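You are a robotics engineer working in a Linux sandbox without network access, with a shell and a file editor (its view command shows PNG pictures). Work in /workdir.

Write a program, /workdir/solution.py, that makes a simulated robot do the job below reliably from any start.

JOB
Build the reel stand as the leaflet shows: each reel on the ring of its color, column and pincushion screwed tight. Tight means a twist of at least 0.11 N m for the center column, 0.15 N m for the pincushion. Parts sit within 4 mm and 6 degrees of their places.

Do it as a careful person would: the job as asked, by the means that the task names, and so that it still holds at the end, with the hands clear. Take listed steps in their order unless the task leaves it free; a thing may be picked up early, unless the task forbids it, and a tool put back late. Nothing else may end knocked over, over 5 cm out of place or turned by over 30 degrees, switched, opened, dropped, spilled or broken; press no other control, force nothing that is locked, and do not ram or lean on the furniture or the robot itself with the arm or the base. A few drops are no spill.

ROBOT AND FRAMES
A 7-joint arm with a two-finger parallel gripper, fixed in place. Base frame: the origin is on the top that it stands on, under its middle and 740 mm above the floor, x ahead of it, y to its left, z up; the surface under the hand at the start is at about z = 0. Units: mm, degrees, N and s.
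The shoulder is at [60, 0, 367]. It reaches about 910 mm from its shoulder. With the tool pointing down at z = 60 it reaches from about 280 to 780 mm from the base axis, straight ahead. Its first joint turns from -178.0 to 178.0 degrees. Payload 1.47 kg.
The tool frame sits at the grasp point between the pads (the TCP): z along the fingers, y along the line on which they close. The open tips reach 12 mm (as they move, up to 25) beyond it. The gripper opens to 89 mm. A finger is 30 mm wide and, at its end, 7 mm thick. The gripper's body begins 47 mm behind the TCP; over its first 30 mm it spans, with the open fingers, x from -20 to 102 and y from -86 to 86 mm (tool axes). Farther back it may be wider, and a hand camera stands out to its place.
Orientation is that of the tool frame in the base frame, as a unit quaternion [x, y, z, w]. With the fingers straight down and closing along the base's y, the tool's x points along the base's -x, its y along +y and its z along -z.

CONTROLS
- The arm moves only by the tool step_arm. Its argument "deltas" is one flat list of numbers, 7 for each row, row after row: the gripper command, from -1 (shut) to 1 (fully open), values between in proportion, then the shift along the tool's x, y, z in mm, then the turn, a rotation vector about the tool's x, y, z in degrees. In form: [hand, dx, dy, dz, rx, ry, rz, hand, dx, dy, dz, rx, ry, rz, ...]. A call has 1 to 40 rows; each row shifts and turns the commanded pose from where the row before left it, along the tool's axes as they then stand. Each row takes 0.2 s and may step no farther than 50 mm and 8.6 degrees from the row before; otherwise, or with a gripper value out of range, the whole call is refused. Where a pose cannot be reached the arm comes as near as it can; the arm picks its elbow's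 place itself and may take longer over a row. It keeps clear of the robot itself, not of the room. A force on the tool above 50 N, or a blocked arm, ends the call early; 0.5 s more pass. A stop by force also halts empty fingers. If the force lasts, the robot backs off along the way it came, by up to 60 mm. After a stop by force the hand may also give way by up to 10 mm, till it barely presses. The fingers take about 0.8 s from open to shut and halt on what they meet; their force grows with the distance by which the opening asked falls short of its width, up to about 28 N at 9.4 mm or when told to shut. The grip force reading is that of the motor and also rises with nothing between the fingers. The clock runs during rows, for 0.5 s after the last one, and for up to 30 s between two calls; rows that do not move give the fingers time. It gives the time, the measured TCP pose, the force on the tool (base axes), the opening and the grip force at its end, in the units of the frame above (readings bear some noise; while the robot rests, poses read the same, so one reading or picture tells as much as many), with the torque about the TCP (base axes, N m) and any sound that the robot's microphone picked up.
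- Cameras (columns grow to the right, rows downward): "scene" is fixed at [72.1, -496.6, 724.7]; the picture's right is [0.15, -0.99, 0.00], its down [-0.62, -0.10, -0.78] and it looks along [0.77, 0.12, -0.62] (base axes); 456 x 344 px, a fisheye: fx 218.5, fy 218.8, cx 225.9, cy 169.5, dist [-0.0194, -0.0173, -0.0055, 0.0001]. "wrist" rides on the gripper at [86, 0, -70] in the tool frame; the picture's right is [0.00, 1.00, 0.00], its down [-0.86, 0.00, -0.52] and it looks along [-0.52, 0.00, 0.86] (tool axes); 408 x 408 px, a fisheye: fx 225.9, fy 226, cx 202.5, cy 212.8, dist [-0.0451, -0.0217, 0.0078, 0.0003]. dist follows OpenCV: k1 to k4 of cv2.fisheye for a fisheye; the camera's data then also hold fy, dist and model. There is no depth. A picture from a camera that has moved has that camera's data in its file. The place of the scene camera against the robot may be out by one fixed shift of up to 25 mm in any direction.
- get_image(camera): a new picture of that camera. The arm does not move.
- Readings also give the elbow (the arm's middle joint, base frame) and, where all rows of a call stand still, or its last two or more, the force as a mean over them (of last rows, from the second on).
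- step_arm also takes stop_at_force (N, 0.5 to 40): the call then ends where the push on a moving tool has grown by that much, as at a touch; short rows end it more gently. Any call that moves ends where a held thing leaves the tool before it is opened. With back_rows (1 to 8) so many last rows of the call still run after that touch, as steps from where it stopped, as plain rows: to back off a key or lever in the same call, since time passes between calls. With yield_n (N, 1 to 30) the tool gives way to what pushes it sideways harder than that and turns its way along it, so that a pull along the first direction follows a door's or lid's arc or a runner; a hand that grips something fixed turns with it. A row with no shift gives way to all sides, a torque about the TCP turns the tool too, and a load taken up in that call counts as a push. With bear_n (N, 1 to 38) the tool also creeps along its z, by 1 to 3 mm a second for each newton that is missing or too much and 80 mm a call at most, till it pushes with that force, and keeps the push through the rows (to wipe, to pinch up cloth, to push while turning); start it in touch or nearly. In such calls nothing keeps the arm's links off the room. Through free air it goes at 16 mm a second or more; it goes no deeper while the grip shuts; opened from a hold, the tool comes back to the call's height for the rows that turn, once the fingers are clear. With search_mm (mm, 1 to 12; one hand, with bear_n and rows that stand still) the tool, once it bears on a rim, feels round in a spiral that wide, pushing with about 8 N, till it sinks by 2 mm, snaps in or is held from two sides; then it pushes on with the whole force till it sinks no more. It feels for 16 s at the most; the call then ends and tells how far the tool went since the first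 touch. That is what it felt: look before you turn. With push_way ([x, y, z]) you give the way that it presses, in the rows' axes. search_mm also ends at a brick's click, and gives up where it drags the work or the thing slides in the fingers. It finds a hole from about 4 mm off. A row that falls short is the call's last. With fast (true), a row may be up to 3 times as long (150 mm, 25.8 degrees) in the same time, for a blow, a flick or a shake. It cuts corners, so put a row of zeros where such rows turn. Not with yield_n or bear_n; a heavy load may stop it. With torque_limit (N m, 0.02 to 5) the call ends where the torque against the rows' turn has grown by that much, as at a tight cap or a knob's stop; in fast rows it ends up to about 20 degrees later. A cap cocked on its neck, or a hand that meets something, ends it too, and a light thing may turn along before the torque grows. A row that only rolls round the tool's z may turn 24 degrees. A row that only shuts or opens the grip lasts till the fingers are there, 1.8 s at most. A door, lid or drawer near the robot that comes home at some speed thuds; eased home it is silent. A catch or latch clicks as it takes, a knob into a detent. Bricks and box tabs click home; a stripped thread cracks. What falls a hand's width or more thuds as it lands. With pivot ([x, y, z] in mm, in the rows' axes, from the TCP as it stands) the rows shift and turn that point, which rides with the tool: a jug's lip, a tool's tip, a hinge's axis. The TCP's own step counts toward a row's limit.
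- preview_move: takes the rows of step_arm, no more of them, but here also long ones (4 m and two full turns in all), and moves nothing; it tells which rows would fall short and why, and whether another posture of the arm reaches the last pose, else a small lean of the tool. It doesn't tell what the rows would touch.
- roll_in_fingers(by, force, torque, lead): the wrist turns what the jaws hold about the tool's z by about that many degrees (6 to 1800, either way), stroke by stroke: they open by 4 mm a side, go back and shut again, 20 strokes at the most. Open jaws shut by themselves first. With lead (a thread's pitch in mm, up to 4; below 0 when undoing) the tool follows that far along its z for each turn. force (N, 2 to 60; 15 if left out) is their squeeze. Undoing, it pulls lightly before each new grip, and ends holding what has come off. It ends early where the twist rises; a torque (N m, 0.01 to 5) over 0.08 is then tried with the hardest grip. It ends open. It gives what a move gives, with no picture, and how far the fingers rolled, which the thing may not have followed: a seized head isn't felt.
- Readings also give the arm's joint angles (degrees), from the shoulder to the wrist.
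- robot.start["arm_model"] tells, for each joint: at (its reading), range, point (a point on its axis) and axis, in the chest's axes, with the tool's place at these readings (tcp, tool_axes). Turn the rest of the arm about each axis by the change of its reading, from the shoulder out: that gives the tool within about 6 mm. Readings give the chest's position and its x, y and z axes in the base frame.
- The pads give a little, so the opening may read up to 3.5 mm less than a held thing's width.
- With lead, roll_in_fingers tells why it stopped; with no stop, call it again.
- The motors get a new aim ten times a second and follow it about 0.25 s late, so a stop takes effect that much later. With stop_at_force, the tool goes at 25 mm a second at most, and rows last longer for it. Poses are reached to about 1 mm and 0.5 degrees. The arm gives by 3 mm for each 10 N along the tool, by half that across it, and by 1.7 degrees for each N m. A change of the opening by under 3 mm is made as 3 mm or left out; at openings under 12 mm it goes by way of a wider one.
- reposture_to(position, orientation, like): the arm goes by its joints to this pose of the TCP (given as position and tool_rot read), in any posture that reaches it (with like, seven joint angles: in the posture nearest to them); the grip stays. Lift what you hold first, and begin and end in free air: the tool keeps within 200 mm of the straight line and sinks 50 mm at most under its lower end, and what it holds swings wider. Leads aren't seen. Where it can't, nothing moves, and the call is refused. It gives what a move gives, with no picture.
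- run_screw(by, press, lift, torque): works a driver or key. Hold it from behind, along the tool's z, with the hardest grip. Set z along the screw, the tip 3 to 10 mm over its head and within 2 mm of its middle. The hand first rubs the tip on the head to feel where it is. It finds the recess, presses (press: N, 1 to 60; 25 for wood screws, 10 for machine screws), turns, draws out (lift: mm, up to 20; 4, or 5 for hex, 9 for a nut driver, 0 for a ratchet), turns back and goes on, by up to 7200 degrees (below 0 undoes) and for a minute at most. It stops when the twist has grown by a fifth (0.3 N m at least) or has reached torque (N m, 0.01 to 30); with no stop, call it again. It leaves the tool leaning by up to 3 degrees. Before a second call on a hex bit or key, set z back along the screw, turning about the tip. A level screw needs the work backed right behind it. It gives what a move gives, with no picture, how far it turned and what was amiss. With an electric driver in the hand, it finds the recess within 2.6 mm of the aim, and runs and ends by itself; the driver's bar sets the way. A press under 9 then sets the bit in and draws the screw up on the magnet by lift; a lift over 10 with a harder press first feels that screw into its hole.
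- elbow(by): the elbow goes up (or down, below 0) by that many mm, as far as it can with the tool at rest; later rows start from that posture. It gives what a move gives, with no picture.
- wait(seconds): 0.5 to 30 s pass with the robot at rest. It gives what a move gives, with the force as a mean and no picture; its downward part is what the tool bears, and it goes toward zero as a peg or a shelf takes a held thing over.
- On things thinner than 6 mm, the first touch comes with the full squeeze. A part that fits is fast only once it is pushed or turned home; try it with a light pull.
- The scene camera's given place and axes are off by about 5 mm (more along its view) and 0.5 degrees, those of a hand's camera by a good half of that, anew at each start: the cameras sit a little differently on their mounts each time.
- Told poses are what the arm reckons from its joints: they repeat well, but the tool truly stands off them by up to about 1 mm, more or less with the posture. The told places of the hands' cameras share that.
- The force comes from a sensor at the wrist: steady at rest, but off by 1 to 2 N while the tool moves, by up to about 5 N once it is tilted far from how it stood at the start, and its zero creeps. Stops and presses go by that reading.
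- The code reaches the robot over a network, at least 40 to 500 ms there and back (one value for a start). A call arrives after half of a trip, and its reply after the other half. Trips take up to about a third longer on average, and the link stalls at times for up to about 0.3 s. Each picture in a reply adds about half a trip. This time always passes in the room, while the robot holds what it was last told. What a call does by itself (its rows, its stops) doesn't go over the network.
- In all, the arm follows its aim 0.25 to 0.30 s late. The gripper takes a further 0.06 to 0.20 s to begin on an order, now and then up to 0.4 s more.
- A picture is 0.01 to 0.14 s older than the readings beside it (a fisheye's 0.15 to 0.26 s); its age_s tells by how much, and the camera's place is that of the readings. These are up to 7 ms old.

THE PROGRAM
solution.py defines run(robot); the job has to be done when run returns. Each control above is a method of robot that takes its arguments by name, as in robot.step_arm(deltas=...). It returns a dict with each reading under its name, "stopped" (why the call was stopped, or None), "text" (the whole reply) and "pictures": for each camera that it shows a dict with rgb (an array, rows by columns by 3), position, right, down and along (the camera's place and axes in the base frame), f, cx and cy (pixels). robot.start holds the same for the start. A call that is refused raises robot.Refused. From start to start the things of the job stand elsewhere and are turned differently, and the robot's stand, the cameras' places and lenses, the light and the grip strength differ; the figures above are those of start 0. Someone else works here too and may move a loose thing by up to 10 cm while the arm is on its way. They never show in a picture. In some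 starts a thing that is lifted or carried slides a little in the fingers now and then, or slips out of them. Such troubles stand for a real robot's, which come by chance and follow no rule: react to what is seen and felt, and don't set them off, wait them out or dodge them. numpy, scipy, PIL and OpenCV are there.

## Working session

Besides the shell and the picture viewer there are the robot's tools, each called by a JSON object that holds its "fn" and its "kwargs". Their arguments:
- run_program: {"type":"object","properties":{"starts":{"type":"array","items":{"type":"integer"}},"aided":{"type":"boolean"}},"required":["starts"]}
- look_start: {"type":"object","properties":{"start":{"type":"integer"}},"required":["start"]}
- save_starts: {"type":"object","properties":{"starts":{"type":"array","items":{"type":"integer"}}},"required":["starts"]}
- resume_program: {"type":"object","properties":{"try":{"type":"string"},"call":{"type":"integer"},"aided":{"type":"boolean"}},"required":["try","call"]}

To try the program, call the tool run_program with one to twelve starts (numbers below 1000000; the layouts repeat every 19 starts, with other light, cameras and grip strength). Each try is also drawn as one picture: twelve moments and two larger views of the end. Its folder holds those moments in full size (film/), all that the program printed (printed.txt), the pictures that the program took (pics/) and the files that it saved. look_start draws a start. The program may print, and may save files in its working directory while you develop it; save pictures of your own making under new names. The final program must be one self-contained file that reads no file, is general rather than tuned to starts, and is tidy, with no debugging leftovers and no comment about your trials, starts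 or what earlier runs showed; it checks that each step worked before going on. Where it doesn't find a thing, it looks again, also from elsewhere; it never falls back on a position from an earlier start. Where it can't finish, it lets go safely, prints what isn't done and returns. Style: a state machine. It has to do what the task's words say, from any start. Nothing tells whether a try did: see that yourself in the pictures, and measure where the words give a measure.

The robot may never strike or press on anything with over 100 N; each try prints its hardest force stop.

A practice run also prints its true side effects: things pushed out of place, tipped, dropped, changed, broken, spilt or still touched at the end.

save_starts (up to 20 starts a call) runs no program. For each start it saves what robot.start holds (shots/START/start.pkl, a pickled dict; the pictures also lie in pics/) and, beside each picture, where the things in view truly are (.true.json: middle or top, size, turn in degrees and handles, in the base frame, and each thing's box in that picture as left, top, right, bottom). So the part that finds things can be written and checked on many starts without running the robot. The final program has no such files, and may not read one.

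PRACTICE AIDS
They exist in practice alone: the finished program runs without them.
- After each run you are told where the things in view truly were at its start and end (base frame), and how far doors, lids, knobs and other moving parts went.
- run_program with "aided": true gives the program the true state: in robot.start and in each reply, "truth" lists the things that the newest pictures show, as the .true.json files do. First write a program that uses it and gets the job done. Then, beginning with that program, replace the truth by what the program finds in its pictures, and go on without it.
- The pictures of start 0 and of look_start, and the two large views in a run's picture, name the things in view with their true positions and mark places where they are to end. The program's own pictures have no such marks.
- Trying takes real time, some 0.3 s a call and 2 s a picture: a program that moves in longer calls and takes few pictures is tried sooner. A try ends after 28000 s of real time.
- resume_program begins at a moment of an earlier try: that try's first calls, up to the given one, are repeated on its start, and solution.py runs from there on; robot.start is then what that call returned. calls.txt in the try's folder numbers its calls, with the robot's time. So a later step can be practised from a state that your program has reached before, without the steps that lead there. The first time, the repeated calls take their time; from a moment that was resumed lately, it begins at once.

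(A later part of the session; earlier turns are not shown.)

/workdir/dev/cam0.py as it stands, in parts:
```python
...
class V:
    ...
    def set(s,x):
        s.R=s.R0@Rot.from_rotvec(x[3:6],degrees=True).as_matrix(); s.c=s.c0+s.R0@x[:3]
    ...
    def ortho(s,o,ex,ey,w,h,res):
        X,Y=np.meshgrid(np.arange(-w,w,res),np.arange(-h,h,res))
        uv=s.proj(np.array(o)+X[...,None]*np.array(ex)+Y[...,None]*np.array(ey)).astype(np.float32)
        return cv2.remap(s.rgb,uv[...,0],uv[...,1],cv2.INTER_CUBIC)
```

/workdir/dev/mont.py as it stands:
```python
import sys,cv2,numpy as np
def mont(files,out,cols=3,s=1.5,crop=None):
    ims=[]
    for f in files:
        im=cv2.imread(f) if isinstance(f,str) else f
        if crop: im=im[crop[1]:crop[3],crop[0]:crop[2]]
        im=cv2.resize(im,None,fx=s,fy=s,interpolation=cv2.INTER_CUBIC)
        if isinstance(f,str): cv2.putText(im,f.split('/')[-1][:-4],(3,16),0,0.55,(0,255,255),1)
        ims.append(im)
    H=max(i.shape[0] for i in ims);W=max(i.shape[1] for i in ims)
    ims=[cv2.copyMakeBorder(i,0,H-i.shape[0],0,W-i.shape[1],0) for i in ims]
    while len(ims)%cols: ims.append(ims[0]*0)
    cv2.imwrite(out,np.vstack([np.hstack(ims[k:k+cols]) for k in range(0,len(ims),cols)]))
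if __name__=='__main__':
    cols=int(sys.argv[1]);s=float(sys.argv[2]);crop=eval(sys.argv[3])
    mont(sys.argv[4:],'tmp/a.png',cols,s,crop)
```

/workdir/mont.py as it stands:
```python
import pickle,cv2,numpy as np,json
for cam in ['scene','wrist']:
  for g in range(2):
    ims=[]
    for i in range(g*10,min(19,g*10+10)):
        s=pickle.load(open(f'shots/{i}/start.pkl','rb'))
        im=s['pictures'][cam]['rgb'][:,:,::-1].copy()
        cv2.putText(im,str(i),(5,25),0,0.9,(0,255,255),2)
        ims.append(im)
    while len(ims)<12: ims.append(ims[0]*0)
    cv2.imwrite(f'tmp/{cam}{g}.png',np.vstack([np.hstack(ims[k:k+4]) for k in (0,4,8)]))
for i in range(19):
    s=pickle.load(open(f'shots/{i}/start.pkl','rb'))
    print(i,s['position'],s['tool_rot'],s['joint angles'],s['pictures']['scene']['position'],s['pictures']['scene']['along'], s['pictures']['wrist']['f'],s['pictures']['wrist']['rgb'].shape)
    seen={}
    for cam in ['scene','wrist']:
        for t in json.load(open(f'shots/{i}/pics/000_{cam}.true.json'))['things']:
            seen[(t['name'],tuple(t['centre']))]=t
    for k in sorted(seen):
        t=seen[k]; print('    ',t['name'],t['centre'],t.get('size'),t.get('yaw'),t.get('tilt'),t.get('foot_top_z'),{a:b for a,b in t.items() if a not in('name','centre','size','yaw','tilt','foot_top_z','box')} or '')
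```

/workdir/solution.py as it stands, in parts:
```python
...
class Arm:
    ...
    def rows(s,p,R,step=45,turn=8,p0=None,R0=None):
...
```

View /workdir/tmp/a.png

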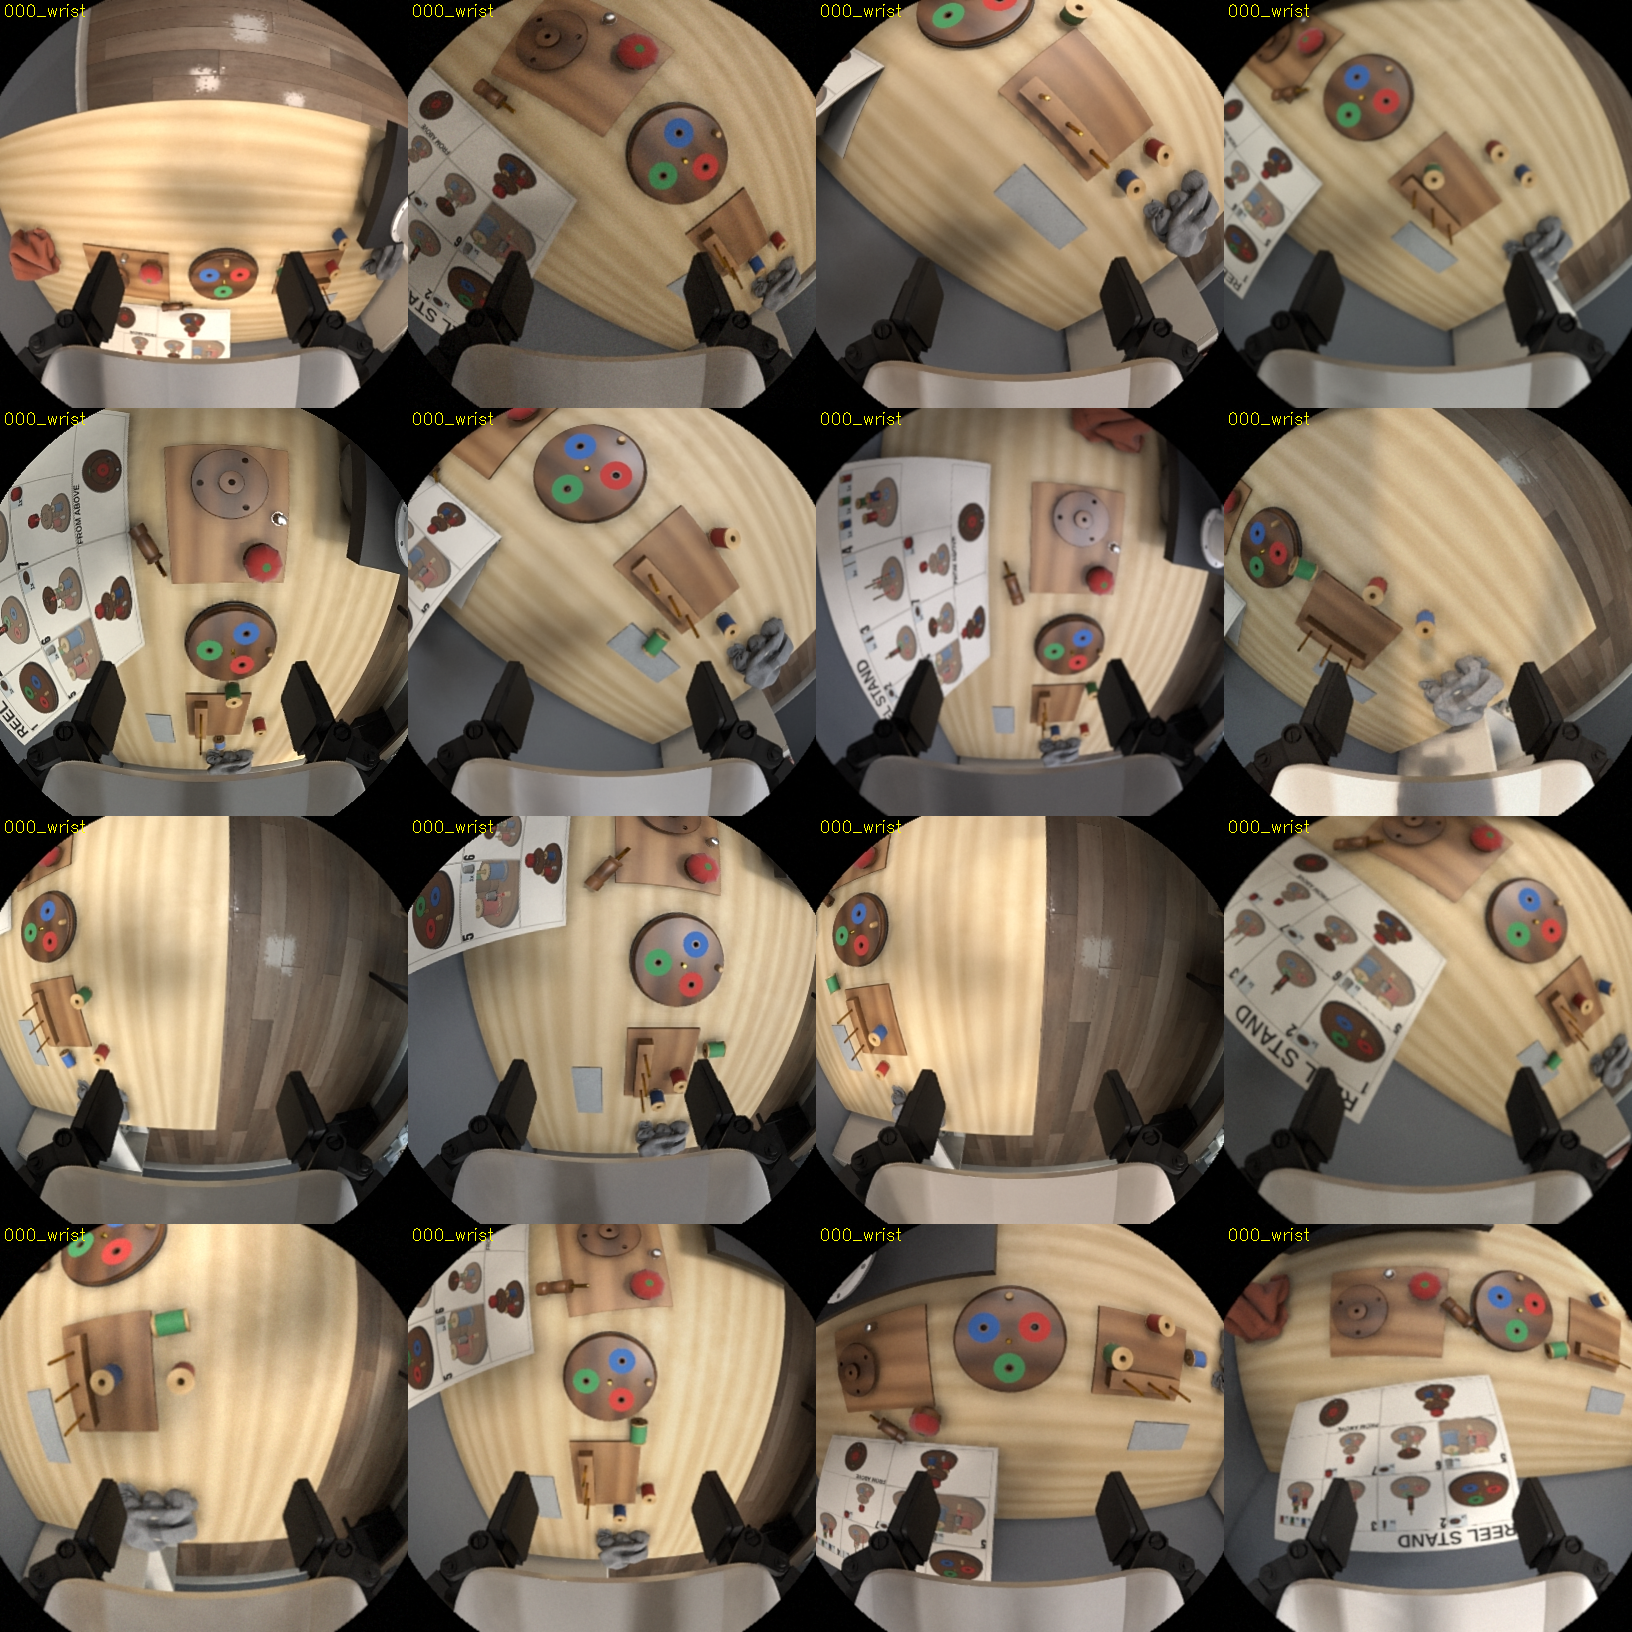

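```bash
cd /workdir; R=runs/005_start35; python3 dev/mont.py 4 1.6 "(74,60,334,320)" $R/col1.png $R/col4.png $R/thim1.png $R/thim4.png $R/reel1.png $R/lreel3.png $R/rod1.png $R/rod4.png $R/plate1.png $R/pin1.png $R/foot1.png $R/foot7.png; ls runs/011_start35/film; python3 - <<E
import sys; sys.path.insert(0,'dev')
from mont import *
import glob
fs=sorted(glob.glob('runs/008_start35/film/*'))
print(fs, cv2.imread(fs[0]).shape)
E
```

```text
00_158s.png
01_176s.png
02_186s.png
03_208s.png
04_220s.png
05_245s.png
06_258s.png
07_328s.png
08_379s.png
09_453s.png
10_478s.png
11_512s.png
['runs/008_start35/film/00_0s.png', 'runs/008_start35/film/01_8s.png', 'runs/008_start35/film/02_19s.png', 'runs/008_start35/film/03_26s.png', 'runs/008_start35/film/04_31s.png', 'runs/008_start35/film/05_38s.png', 'runs/008_start35/film/06_50s.png', 'runs/008_start35/film/07_55s.png', 'runs/008_start35/film/08_98s.png', 'runs/008_start35/film/09_134s.png', 'runs/008_start35/film/10_158s.png', 'runs/008_start35/film/11_158s.png'] (400, 640, 3)
```

View /workdir/tmp/a.png

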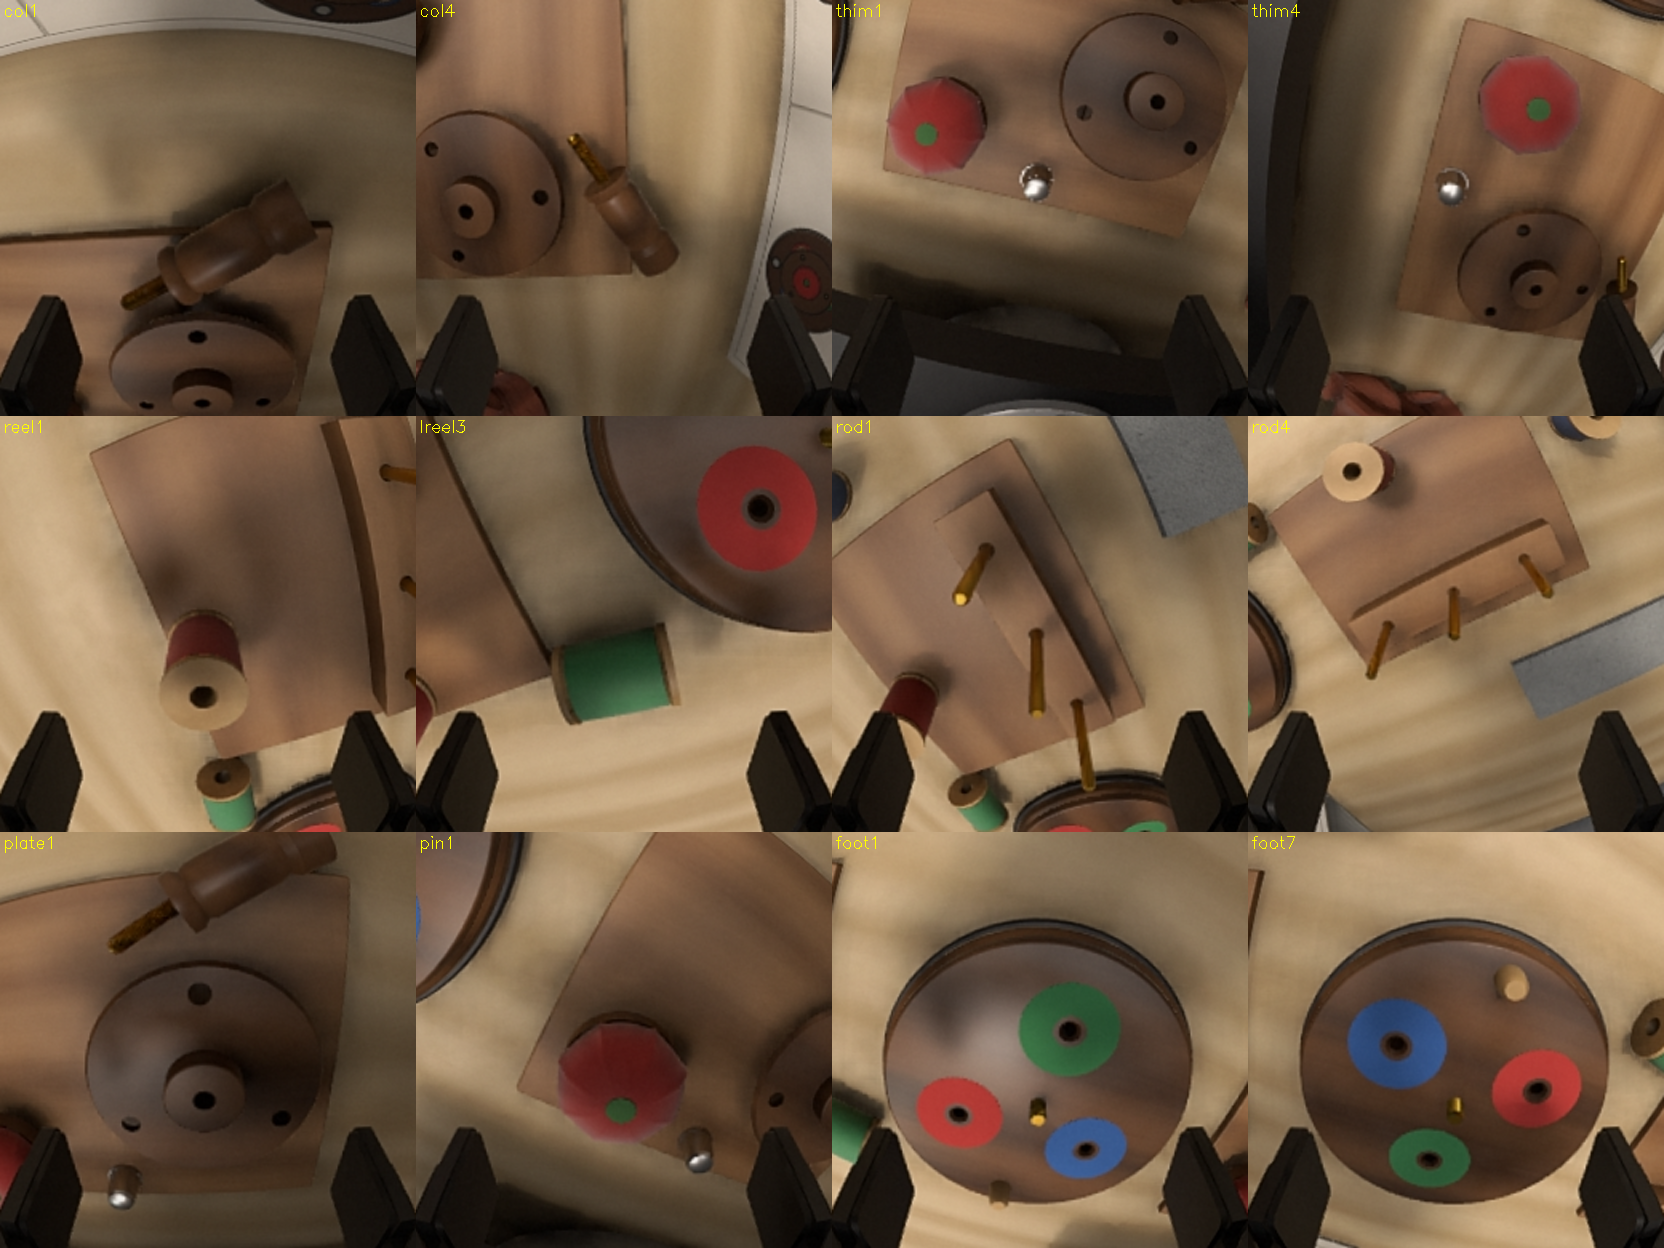

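View /workdir/runs/008_start35/film.png

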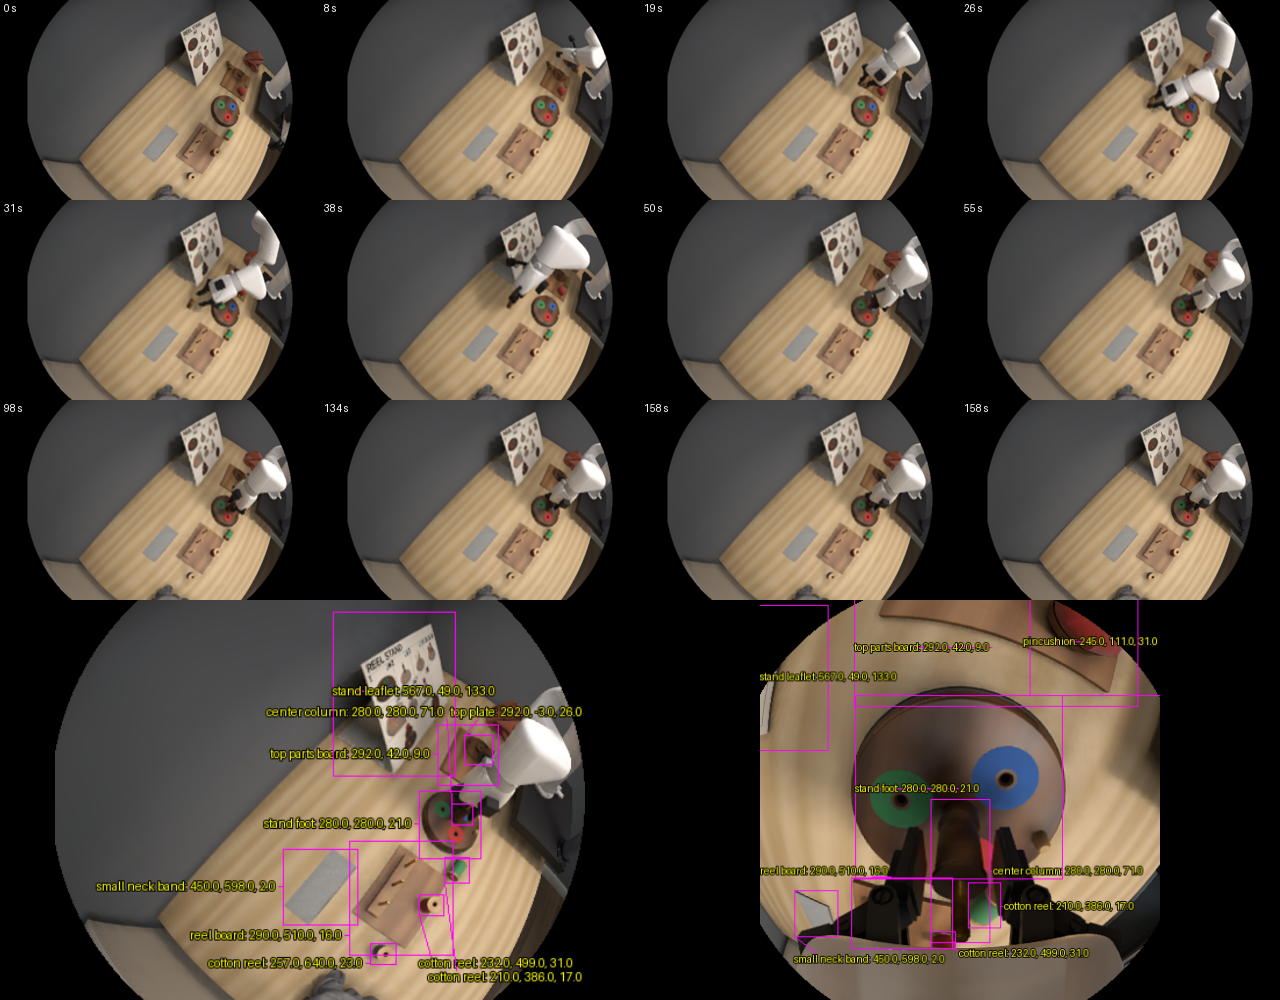

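```bash
cd /workdir; python3 - <<'E'
import sys; sys.path.insert(0,'dev')
from mont import *
from cam0 import *
import glob
fs=sorted(glob.glob('runs/008_start35/film/*'))
ims=[cv2.resize(cv2.imread(fs[i])[40:260,350:570],None,fx=2,fy=2,interpolation=cv2.INTER_CUBIC) for i in (2,3,4,5)]
x=np.load('tmp/cal35.npy')
for k in range(21,29):
    v=V(f'runs/011_start35/{k}_base.pkl'); v.set(x); print(v.c.round())
    im=v.ortho([0,0,100],[0,-1,0],[-1,0,0],220,220,1)[:,:,::-1].copy()
    im=(255*(im/255.)**.5).astype(np.uint8)
    for t in range(20,440,50): cv2.line(im,(t,0),(t,6),(0,255,255)); cv2.line(im,(0,t),(6,t),(0,255,255))
    cv2.circle(im,(220,220),3,(0,0,255))
    ims.append(im)
mont(ims,'tmp/a.png',4,1)
E
```

```text
[352. 204. 314.]
[362. 203. 289.]
[441. -47. 313.]
[451. -52. 288.]
[ 390. -221.  354.]
[ 398. -229.  329.]
[230. 377. 314.]
[239. 383. 289.]
```

View /workdir/tmp/a.png

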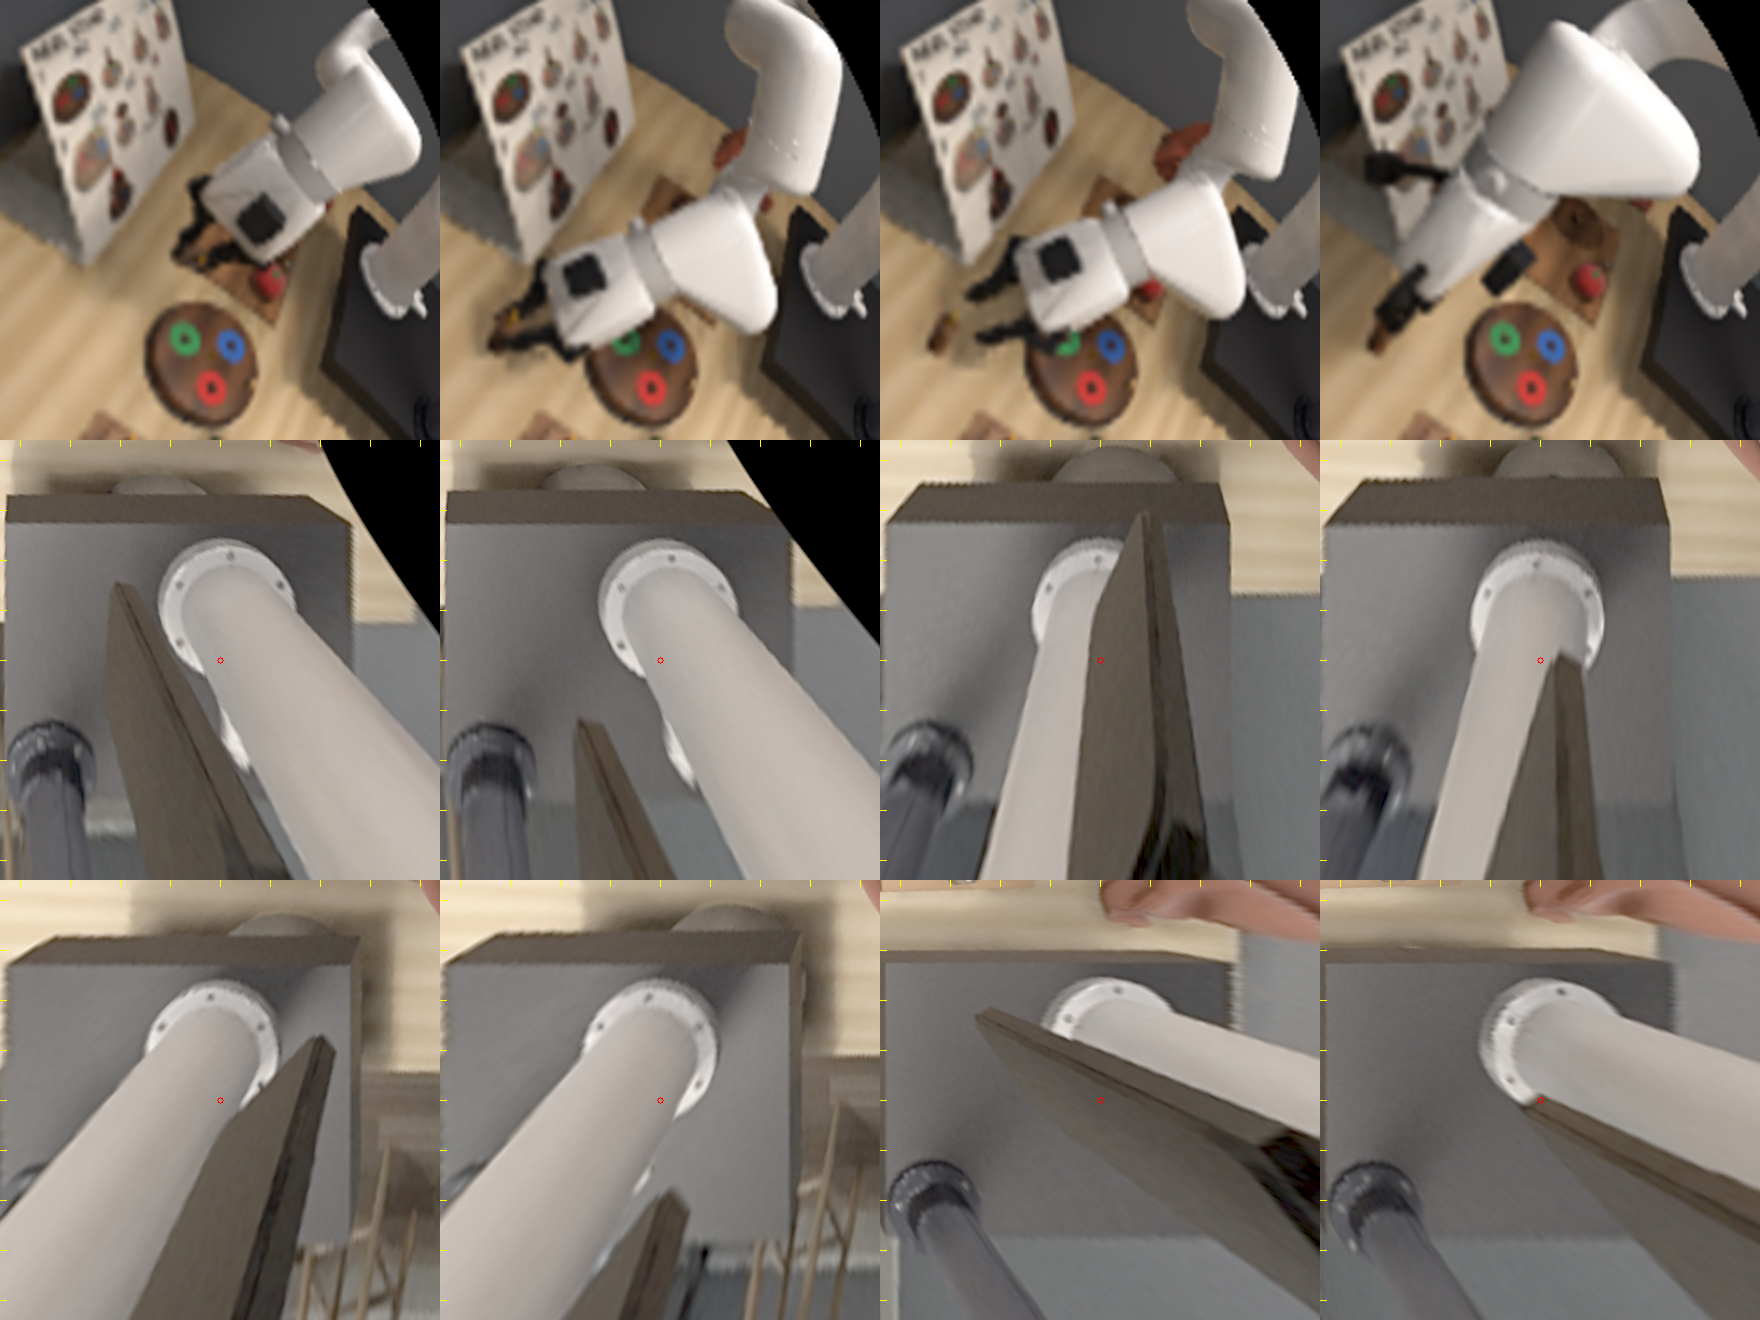

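```bash
cd /workdir; python3 - <<'E'
import sys; sys.path.insert(0,'dev')
from mont import *
from cam0 import *
import glob
ims=[]
def mk(n,cam):
    d=pickle.load(open(f'shots/{n}/start.pkl','rb')); pickle.dump(dict(pic=d['pictures'][cam]),open('tmp/t.pkl','wb')); return V('tmp/t.pkl'),d
for n,cam in [(0,'wrist'),(4,'wrist'),(6,'wrist'),(13,'wrist'),(14,'wrist'),(23,'wrist'),(1,'scene'),(2,'scene'),(4,'scene'),(5,'scene'),(6,'scene'),(12,'scene')]:
    v,d=mk(n,cam)
    im=v.ortho([0,0,100],[0,-1,0],[-1,0,0],300,300,1.5)[:,:,::-1].copy()
    im=(255*(im/255.)**.6).astype(np.uint8)
    cv2.rectangle(im,(int(200-214/1.5),int(200-137/1.5)),(int(200+131/1.5),int(200+140/1.5)),(0,255,255))
    cv2.putText(im,f"{n} {cam} {np.round(d['pictures']['scene']['position'])}",(3,16),0,0.5,(0,255,255),1)
    ims.append(im)
mont(ims,'tmp/a.png',4,1)
print(d.keys()); print(d['text'][:600] if 'text' in d else '')
E
```

```text
dict_keys(['stopped', 'text', 't', 'position', 'tool_rot', 'contact_force', 'wrist_torque', 'width', 'grip_force', 'joint angles', 'elbow', 'chest position', 'chest axes', 'pictures', 'arm_model'])
t: 0.0
position: [514.6, -142.8, 248.7]
tool_rot: [-0.001, 1.0, 0.0, 0.0]
contact_force: [0.0, 0.0, 0.0]
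wrist_torque: [0.0, 0.0, 0.0]
width: 88.8
grip_force: 0.1
joint angles: [-123.3, -62.5, 84.4, 117.3, 63.0, 82.2, 119.9]
elbow: [245.0, 187.1, 507.1]
chest position: [-0.1, 0.1, 367.1]
chest axes: [[1.0, 0.0, 0.0], [0.0, 1.0, 0.0], [0.0, 0.0, 1.0]]
```

View /workdir/tmp/a.png

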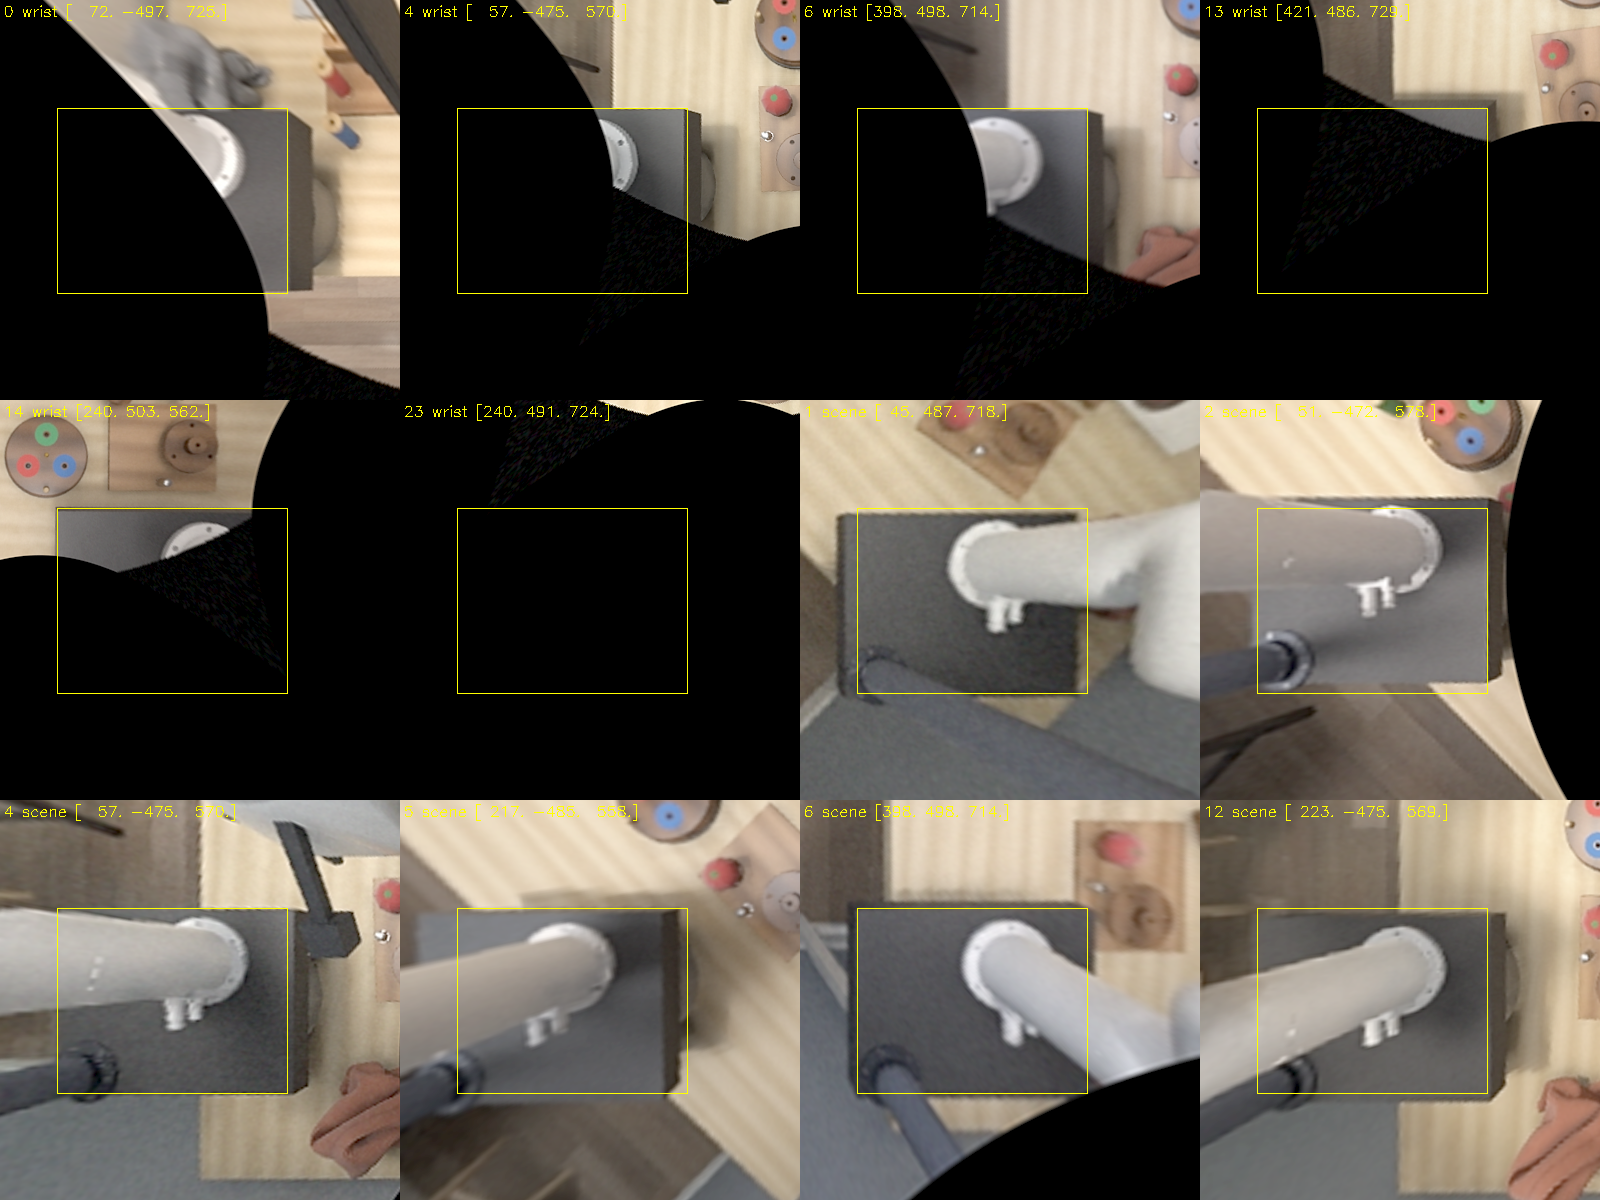

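```bash
mkdir -p /workdir/src; cd /workdir; cat > src/a_head.py <<'E'
"""Builds the reel stand with a 7-joint arm and its wrist camera.

The program is a state machine (class Job). Each round it looks at the stand, takes the first
step of the leaflet that is not done, finds and fetches that part, fits it, and checks the result.
Parts are found by fitting their outlines to pictures from several sides.
Units are mm, degrees, N and N m; the table top is z = 0.
"""
import cv2
import numpy as np
from scipy.optimize import least_squares
from scipy.spatial.transform import Rotation

UP = np.array([0.0, 0.0, 1.0])
CAMERA = np.array([86.0, 0.0, -70.0])       # wrist camera in the tool frame
SIGHT = np.array([-0.47, 0.0, 0.883])       # its clearest line of sight, tool frame
SHOULDER = np.array([60.0, 0.0, 367.0])
OPEN = 88.8                                 # widest opening of the fingers
CRUISE = 135.0                              # hand and load travel above this height
HIGH = 290.0                                # above all that stands on the table


class Trouble(Exception):
    """A step did not work out and may be tried again."""


# ---------------------------------------------------------------- geometry

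def length(v):
    return np.linalg.norm(v, axis=-1)


def unit(v):
    v = np.asarray(v, float)
    return v / (length(v)[..., None] + 1e-12)


def heading(degrees):
    a = np.radians(degrees)
    return np.stack([np.cos(a), np.sin(a), 0 * a], -1)


def bearing(v):
    return np.degrees(np.arctan2(v[..., 1], v[..., 0]))


def angle(a, b):
    return np.degrees(np.arccos(np.clip((unit(a) * unit(b)).sum(-1), -1, 1)))


def turn(vector):
    """Rotation matrix of a rotation vector in degrees."""
    return Rotation.from_rotvec(vector, degrees=True).as_matrix()


def turn_between(a, b):
    """Rotation vector, in the axes of a, that takes frame a to frame b."""
    return Rotation.from_matrix(np.swapaxes(a, -1, -2) @ b).as_rotvec(degrees=True)


def tipped(axis):
    """The least rotation that takes the vertical to this axis."""
    return turn(unit(np.cross(UP, axis) + [1e-9, 0, 0]) * angle(UP, axis)[..., None])


def tool_frame(yaw, lean):
    """Fingers down with the camera toward yaw, then leaned so that the camera rises."""
    return turn(np.multiply.outer(yaw, UP)) @ np.diag([1.0, -1, -1]) @ turn(np.multiply.outer(lean, [0, 1.0, 0]))


def combos(*axes):
    """All combinations of the given values, one per row."""
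    return np.stack(np.meshgrid(*axes, indexing="ij"), -1).reshape(-1, len(axes)).astype(float)


def tip_reach(opening):
    """How far the finger tips reach beyond the TCP."""
    return np.sqrt(55.0 ** 2 - (35.5 - (OPEN - opening) / 2) ** 2) - 30.0


def hand_blocks(opening):
    """The hand as boxes in the tool frame: low and high corner of each, the fingers first."""
    half, tip = opening / 2, tip_reach(opening)
    blocks = []
    for side in (-1, 1):
        for x, inner, outer, back, front in ((15, half, half + 7, tip - 14, tip),
                                             (15, half, half + 13, tip - 38, tip - 14),
                                             (16, half + 2, half + 30, tip - 62, tip - 38),
                                             (19, 20, max(half + 42, 62), -90, tip - 62)):
            blocks.append(((-x, min(side * inner, side * outer), back), (x, max(side * inner, side * outer), front)))
    return np.array(blocks + [((-20, -50, -77), (20, 50, -47)), ((-38, -54, -190), (38, 54, -72)),
                              ((66, -20, -100), (104, 20, -58)), ((38, -9, -180), (96, 9, -100)),
                              ((-76, -24, -140), (-38, 24, -85))], float)


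def block_points(block, spacing):
    """Points on the faces of a box."""
    points = combos(*(np.linspace(a, b, int((b - a) / spacing) + 2) for a, b in block.T))
    return points[((points == block[0]) | (points == block[1])).any(1)]


E
cat > src/b_arm.py <<'E'
# ---------------------------------------------------------------- the arm

class Chain:
    """Kinematics of the arm, for many poses at once."""

    def __init__(self, model):
        points = np.array([*model["point"], model["tcp"]], float)
        axes, tool = unit(model["axis"]), np.array(model["tool_axes"], float).T
        for j, reading in enumerate(model["at"]):
            back = turn(-reading * axes[j])
            points[j + 1:] = (points[j + 1:] - points[j]) @ back.T + points[j]
            axes[j + 1:], tool = axes[j + 1:] @ back.T, back @ tool
        self.points, self.axes = points + SHOULDER * UP, axes
        self.tool = Rotation.from_matrix(tool).as_matrix()
        self.low, self.high = np.array(model["range"], float).T + [[9], [-9]]

    def forward(self, joints):
        """Joint points (the TCP last), joint axes and tool frame."""
        frame, points, axes = np.eye(3)[None], [np.tile(self.points[0], (len(joints), 1))], []
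        for j, axis in enumerate(self.axes):
            frame = frame @ turn(joints[:, j, None] * axis)
            axes.append(frame @ axis)
            points.append(points[-1] + frame @ (self.points[j + 1] - self.points[j]))
        return np.stack(points, 1), np.stack(axes, 1), frame @ self.tool

    def inverse(self, places, frames, joints=None):
        """Joint angles with the elbow up, and whether they reach the poses."""
        if joints is None:
            joints = np.tile([0.0, 15, 0, 125, 0, 40, 0], (len(places), 1))
            joints[:, 0] = bearing(places - 250 * frames[:, :, 2] - SHOULDER)
            joints[:, 6] = (joints[:, 0] - bearing(frames[:, :, 1]) + 90) % 360 - 180
        for remaining in range(30, 0, -1):
            points, axes, reached = self.forward(joints)
            miss = np.hstack([(places - points[:, 7]) / 5, turn_between(np.eye(3), frames @ reached.swapaxes(1, 2))])
            slope = np.concatenate([np.radians(np.cross(axes, points[:, 7:] - points[:, :7])) / 5, axes], 2)
            drift = -joints * [0, 0, 0.3, 0, 0.1, 0, 0] * (remaining > 6)
            rest = miss - (drift[:, None] @ slope)[:, 0]
            step = drift + (slope @ np.linalg.solve(slope.swapaxes(1, 2) @ slope + 2e-3 * np.eye(6), rest[..., None]))[..., 0]
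            joints = np.clip(joints + step / np.maximum(1, abs(step).max(1, keepdims=True) / 23), self.low, self.high)
        return joints, length(miss) < 0.2


class Arm:
    """Moves the tool, and keeps track of the commanded pose that the rows build on."""

    def __init__(self, robot):
        self.robot, self.chain, self.hand = robot, Chain(robot.start["arm_model"]), 1.0
        self.read(robot.start)

    def read(self, reply, aim=None):
        self.place, self.frame = np.array(reply["position"], float), Rotation.from_quat(reply["tool_rot"]).as_matrix()
        self.joints, self.width = np.array(reply["joint angles"], float), reply["width"]
        self.force, self.twist = np.array(reply["contact_force"], float), self.frame[:, 2] @ reply["wrist_torque"]
        self.stopped, self.aim = reply["stopped"], (self.place, self.frame)
        if aim is not None and not self.stopped and self.near(*aim):
            self.aim = (aim[0] + 0.3 * (self.place - aim[0]), aim[1] @ turn(0.3 * turn_between(aim[1], self.frame)))

    def near(self, place, frame):
        return length(place - self.place) < 2.5 and length(turn_between(frame, self.frame)) < 1.5

    def follow(self, poses, step=35.0, swing=8.0, **options):
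        """Runs straight from pose to pose; true if nothing stopped the tool."""
        rows, (place, frame) = [], self.aim
        for goal, goal_frame in poses:
            spin = turn_between(frame, goal_frame)
            count = int(max(length(goal - place) / step, length(spin) / swing)) + 1
            shift = (goal - place) / count
            for _ in range(count):
                row = [self.hand, *(shift @ frame), *(spin / count)]
                place, frame = place + shift, frame @ turn(spin / count)
                rows.append((row, (place, frame)))
        for first in range(0, len(rows), 40):
            batch = rows[first:first + 40]
            self.read(self.robot.step_arm(deltas=[float(x) for row, _ in batch for x in row], **options), batch[-1][1])
            if self.stopped or length(self.place - batch[-1][1][0]) > 25:
                return False
        return True

    def move(self, place, frame=None, step=35.0):
        """A straight move through free air."""
        frame = self.aim[1] if frame is None else frame
        for _ in range(3):
            self.follow([(place, frame)], step)
            if self.stopped:
                raise Trouble(f"the arm was stopped ({self.stopped})")
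            if self.near(place, frame):
                return
        raise Trouble("the arm does not reach its goal")

    def feel(self, place, force=3.0, step=2.0, frame=None):
        """A slow straight move that ends at a touch; true if it touched."""
        return not self.follow([(place, self.aim[1] if frame is None else frame)], step, stop_at_force=force)

    def travel(self, place, frame, joints):
        """Goes to a pose along the joints' way, never lower than where it starts and ends."""
        start = self.chain.inverse(self.place[None], self.frame[None], self.joints[None])[0][0]
        share = np.linspace(0, 1, int(abs(joints - start).max() / 7) + 2)[1:-1]
        poses = []
        if len(share):
            points, _, frames = self.chain.forward(start + share[:, None] * (joints - start))
            points[:, 7, 2] = np.maximum(points[:, 7, 2], self.place[2] + share * (place[2] - self.place[2]))
            poses = list(zip(points[:, 7], frames))
        if not self.follow(poses + [(place, frame)]) and self.stopped:
            raise Trouble(f"the arm was stopped ({self.stopped})")
        self.move(place, frame)
        if abs(self.joints[2] - joints[2]) > 25:
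            self.raise_elbow()
            self.move(place, frame)

    def raise_elbow(self):
        try:
            self.read(self.robot.elbow(by=300))
        except self.robot.Refused:
            pass

    def rest(self, rows=2):
        self.read(self.robot.step_arm(deltas=[self.hand, 0, 0, 0, 0, 0, 0] * rows), self.aim)

    def grip(self, opening):
        self.hand = float(np.clip(2 * opening / OPEN - 1, -1, 1))
        self.rest(1)
        self.rest()


E
cat > src/c_view.py <<'E'
# ---------------------------------------------------------------- pictures

class View:
    """One picture of the wrist camera, with the camera's pose."""

    def __init__(self, picture, opening, mount):
        self.told = np.array(picture["position"], float)
        self.told_frame = Rotation.from_matrix(np.array([picture[k] for k in ("right", "down", "along")]).T).as_matrix()
        self.focal, self.middle = np.array([picture["f"], picture["fy"]]), np.array([picture["cx"], picture["cy"]])
        self.bend = [*picture["dist"][::-1], 1.0]
        self.rgb = picture["rgb"].astype(np.float32)
        self.remount(mount)

    def remount(self, mount):
        """Corrects the told pose by the camera's shift and turn on its mount."""
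        self.eye, self.frame = self.told + self.told_frame @ mount[:3], self.told_frame @ turn(mount[3:])

    def pixels(self, points):
        return self.lens((points - self.eye) @ self.frame)

    def lens(self, rays):
        off = np.hypot(rays[..., 0], rays[..., 1]) + 1e-9
        theta = np.minimum(np.arctan2(off, rays[..., 2]), 1.4)
        return rays[..., :2] * (theta * np.polyval(self.bend, theta ** 2) / off)[..., None] * self.focal + self.middle


def sample(image, pixels):
    """Values of an image at pixel positions of any array shape; zero outside it."""
    flat = pixels.reshape(-1, 2).astype(np.float32)
    padded = np.zeros((len(flat) // 1024 + 1, 1024, 2), np.float32)
    padded.reshape(-1, 2)[:len(flat)] = flat
    values = cv2.remap(image, padded, None, cv2.INTER_LINEAR)
    return values.reshape(-1, *image.shape[2:])[:len(flat)].reshape(*pixels.shape[:-1], *image.shape[2:])


E
cat > dev/collect.py <<'E'
import pickle
def run(robot):
    arm=Arm(robot); truth={}; shots=[]
    def note(o):
        for t in o.get('truth') or []:
            if t['name'] in('cotton reel','brass rod'):
                L=truth.setdefault(t['name'],[])
                if all(length(np.array(t['centre'])-u['centre'])>15 for u in L): L.append(t)
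            else: truth[t['name']]=[t]
    def snap(tag):
        arm.rest(); o=robot.get_image(camera='wrist'); note(o)
        shots.append(dict(tag=tag,pic=o['pictures']['wrist'],p=arm.place,R=arm.frame,w=arm.width,q=arm.joints))
    note(robot.start)
    shots.append(dict(tag='start',pic=robot.start['pictures']['wrist'],p=arm.place,R=arm.frame,w=arm.width,q=arm.joints))
    hand=np.vstack([block_points(b,20) for b in hand_blocks(OPEN)])
    def clear(P):
        d=length(np.maximum(abs(P-[-1,41,50])-[139,173,50],0))
        d=np.minimum(d,length(P[...,:2]-[60,0])-65)
        if 'stand leaflet' in truth:
            t=truth['stand leaflet'][0]; n=heading(t['yaw']+90.); c=np.array(t['centre'])
            if n@(c-foot)<0: n=-n
            q=P-c; s=q@n+96-0.3*P[...,2]
            d=np.minimum(d,np.max([-s,abs(q@np.cross(UP,n))-210,P[...,2]-265],0))
        return d
    seen=[]
    def look(tag,target,dist,floor,others):
        g=combos(np.arange(0,360,15),[-10,0,15,30,45]); R=tool_frame(g[:,0],g[:,1]); way=R@SIGHT
        p=target-dist*way-R@CAMERA; P=p[:,None]+hand@R.swapaxes(1,2)
        lift=np.maximum(0,floor-P[...,2].min(1)); back=-way*(lift/-way[:,2])[:,None]; p=p+back; P=P+back[:,None]
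        q,ok=arm.chain.inverse(p,R); ok&=clear(P).min(1)>25
        cost=abs(q-arm.joints).max(1)/90+abs(g[:,1]-3)/20+(abs(q[:,6])/150)**4+abs(q[:,4])/60+lift/50
        for w in others: cost=cost+4*np.maximum(0,1-angle(way,w)/42)
        if not ok.any(): print('no view',tag); return
        i=np.argmin(np.where(ok,cost,1e9))
        if p[i,2]>arm.place[2]+30: arm.move(arm.place+UP*(p[i,2]-arm.place[2])*.6)
        try: arm.travel(p[i],R[i],q[i])
        except Trouble as e: print('TROUBLE',tag,e,q[i].round(),arm.joints.round())
        if abs(q[i]-arm.joints).max()>20: print(tag,'joints',q[i].round(),arm.joints.round())
        others.append(way[i]); snap(tag)
    arm.move(arm.place+UP*max(0,310-arm.place[2]))
    q0=arm.joints
    if abs(arm.joints[2])>20: arm.raise_elbow(); print('elbow',q0.round(),arm.joints.round())
    if 'stand foot' not in truth:
        v=View(shots[0]['pic'],OPEN,np.zeros(6)); foot=np.array([350.,-150,20]); look('find',foot,400,HIGH,[])
    foot=np.array(truth['stand foot'][0]['centre'],float); yaw=truth['stand foot'][0]['yaw']; u=heading(yaw+180.); v=heading(yaw+90.)
    others=[]
    look('high',foot+v*40,400,HIGH,others); look('high',foot+v*40-u*150,400,HIGH,others);  look('high',foot+v*40+u*150,400,HIGH,others)
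    others=[]
    for d in (170,170,170,260): look('foot',foot,d,CRUISE,others)
    for s in (-230,230):
        others=[]
        for k in range(3): look('survey',foot+u*s,320,CRUISE,others)
    for name in ('cotton reel','brass rod','center column','top plate','pincushion','thimble'):
        for t in list(truth.get(name,[]))[:1 if name=='brass rod' else 3]:
            others=[]
            for k in range(3): look(name,np.array(t['centre'],float),170,CRUISE,others)
    pickle.dump(dict(shots=shots,truth=truth),open('data.pkl','wb'))
    print('done',len(shots))
E
cat src/a_head.py src/b_arm.py src/c_view.py dev/collect.py > solution.py; python3 -c "
import solution as s, pickle, numpy as np, time
d=pickle.load(open('shots/1/start.pkl','rb')); c=s.Chain(d['arm_model'])
print(c.forward(np.array([d['joint angles']]))[0][0].round(), d['position'])
g=s.combos(np.arange(0,360,15),[-10,0,15,30,45]); R=s.tool_frame(g[:,0],g[:,1]); t=time.time(); q,ok=c.inverse(np.tile([400.,100,150],(len(R),1)),R); print(time.time()-t,ok.mean(),q[1::20].round(), s.tip_reach(88.8), s.tip_reach(0))
print(d['pictures']['wrist'].keys(), sum(len(s.block_points(b,14)) for b in s.hand_blocks(50)))"
```

```text
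[[  60.    0.  367.]
 [  60.    0.  367.]
 [  23. -198.  580.]
 [  74. -198.  589.]
 [ 395.  -77.  513.]
 [ 395.  -77.  513.]
 [ 461.  -39.  417.]
 [ 461.  -39.  267.]] [461.1, -39.2, 266.5]
0.01740407943725586 0.8666666666666667 [[  16.   -1.    0.  153.   -0.   28.   16.]
 [  16.   -1.    0.  153.   -0.   28.  -44.]
 [  16.   -1.    0.  153.   -0.   28. -104.]
 [  16.   -1.    0.  153.   -0.   28. -164.]
 [  16.   -1.    0.  153.   -0.   28.  136.]
 [  16.   -1.    0.  153.   -0.   28.   76.]] 12.008927622589937 24.275132427291233
dict_keys(['position', 'right', 'down', 'along', 'f', 'cx', 'cy', 'fy', 'dist', 'model', 'age_s', 'rgb']) 1070
```

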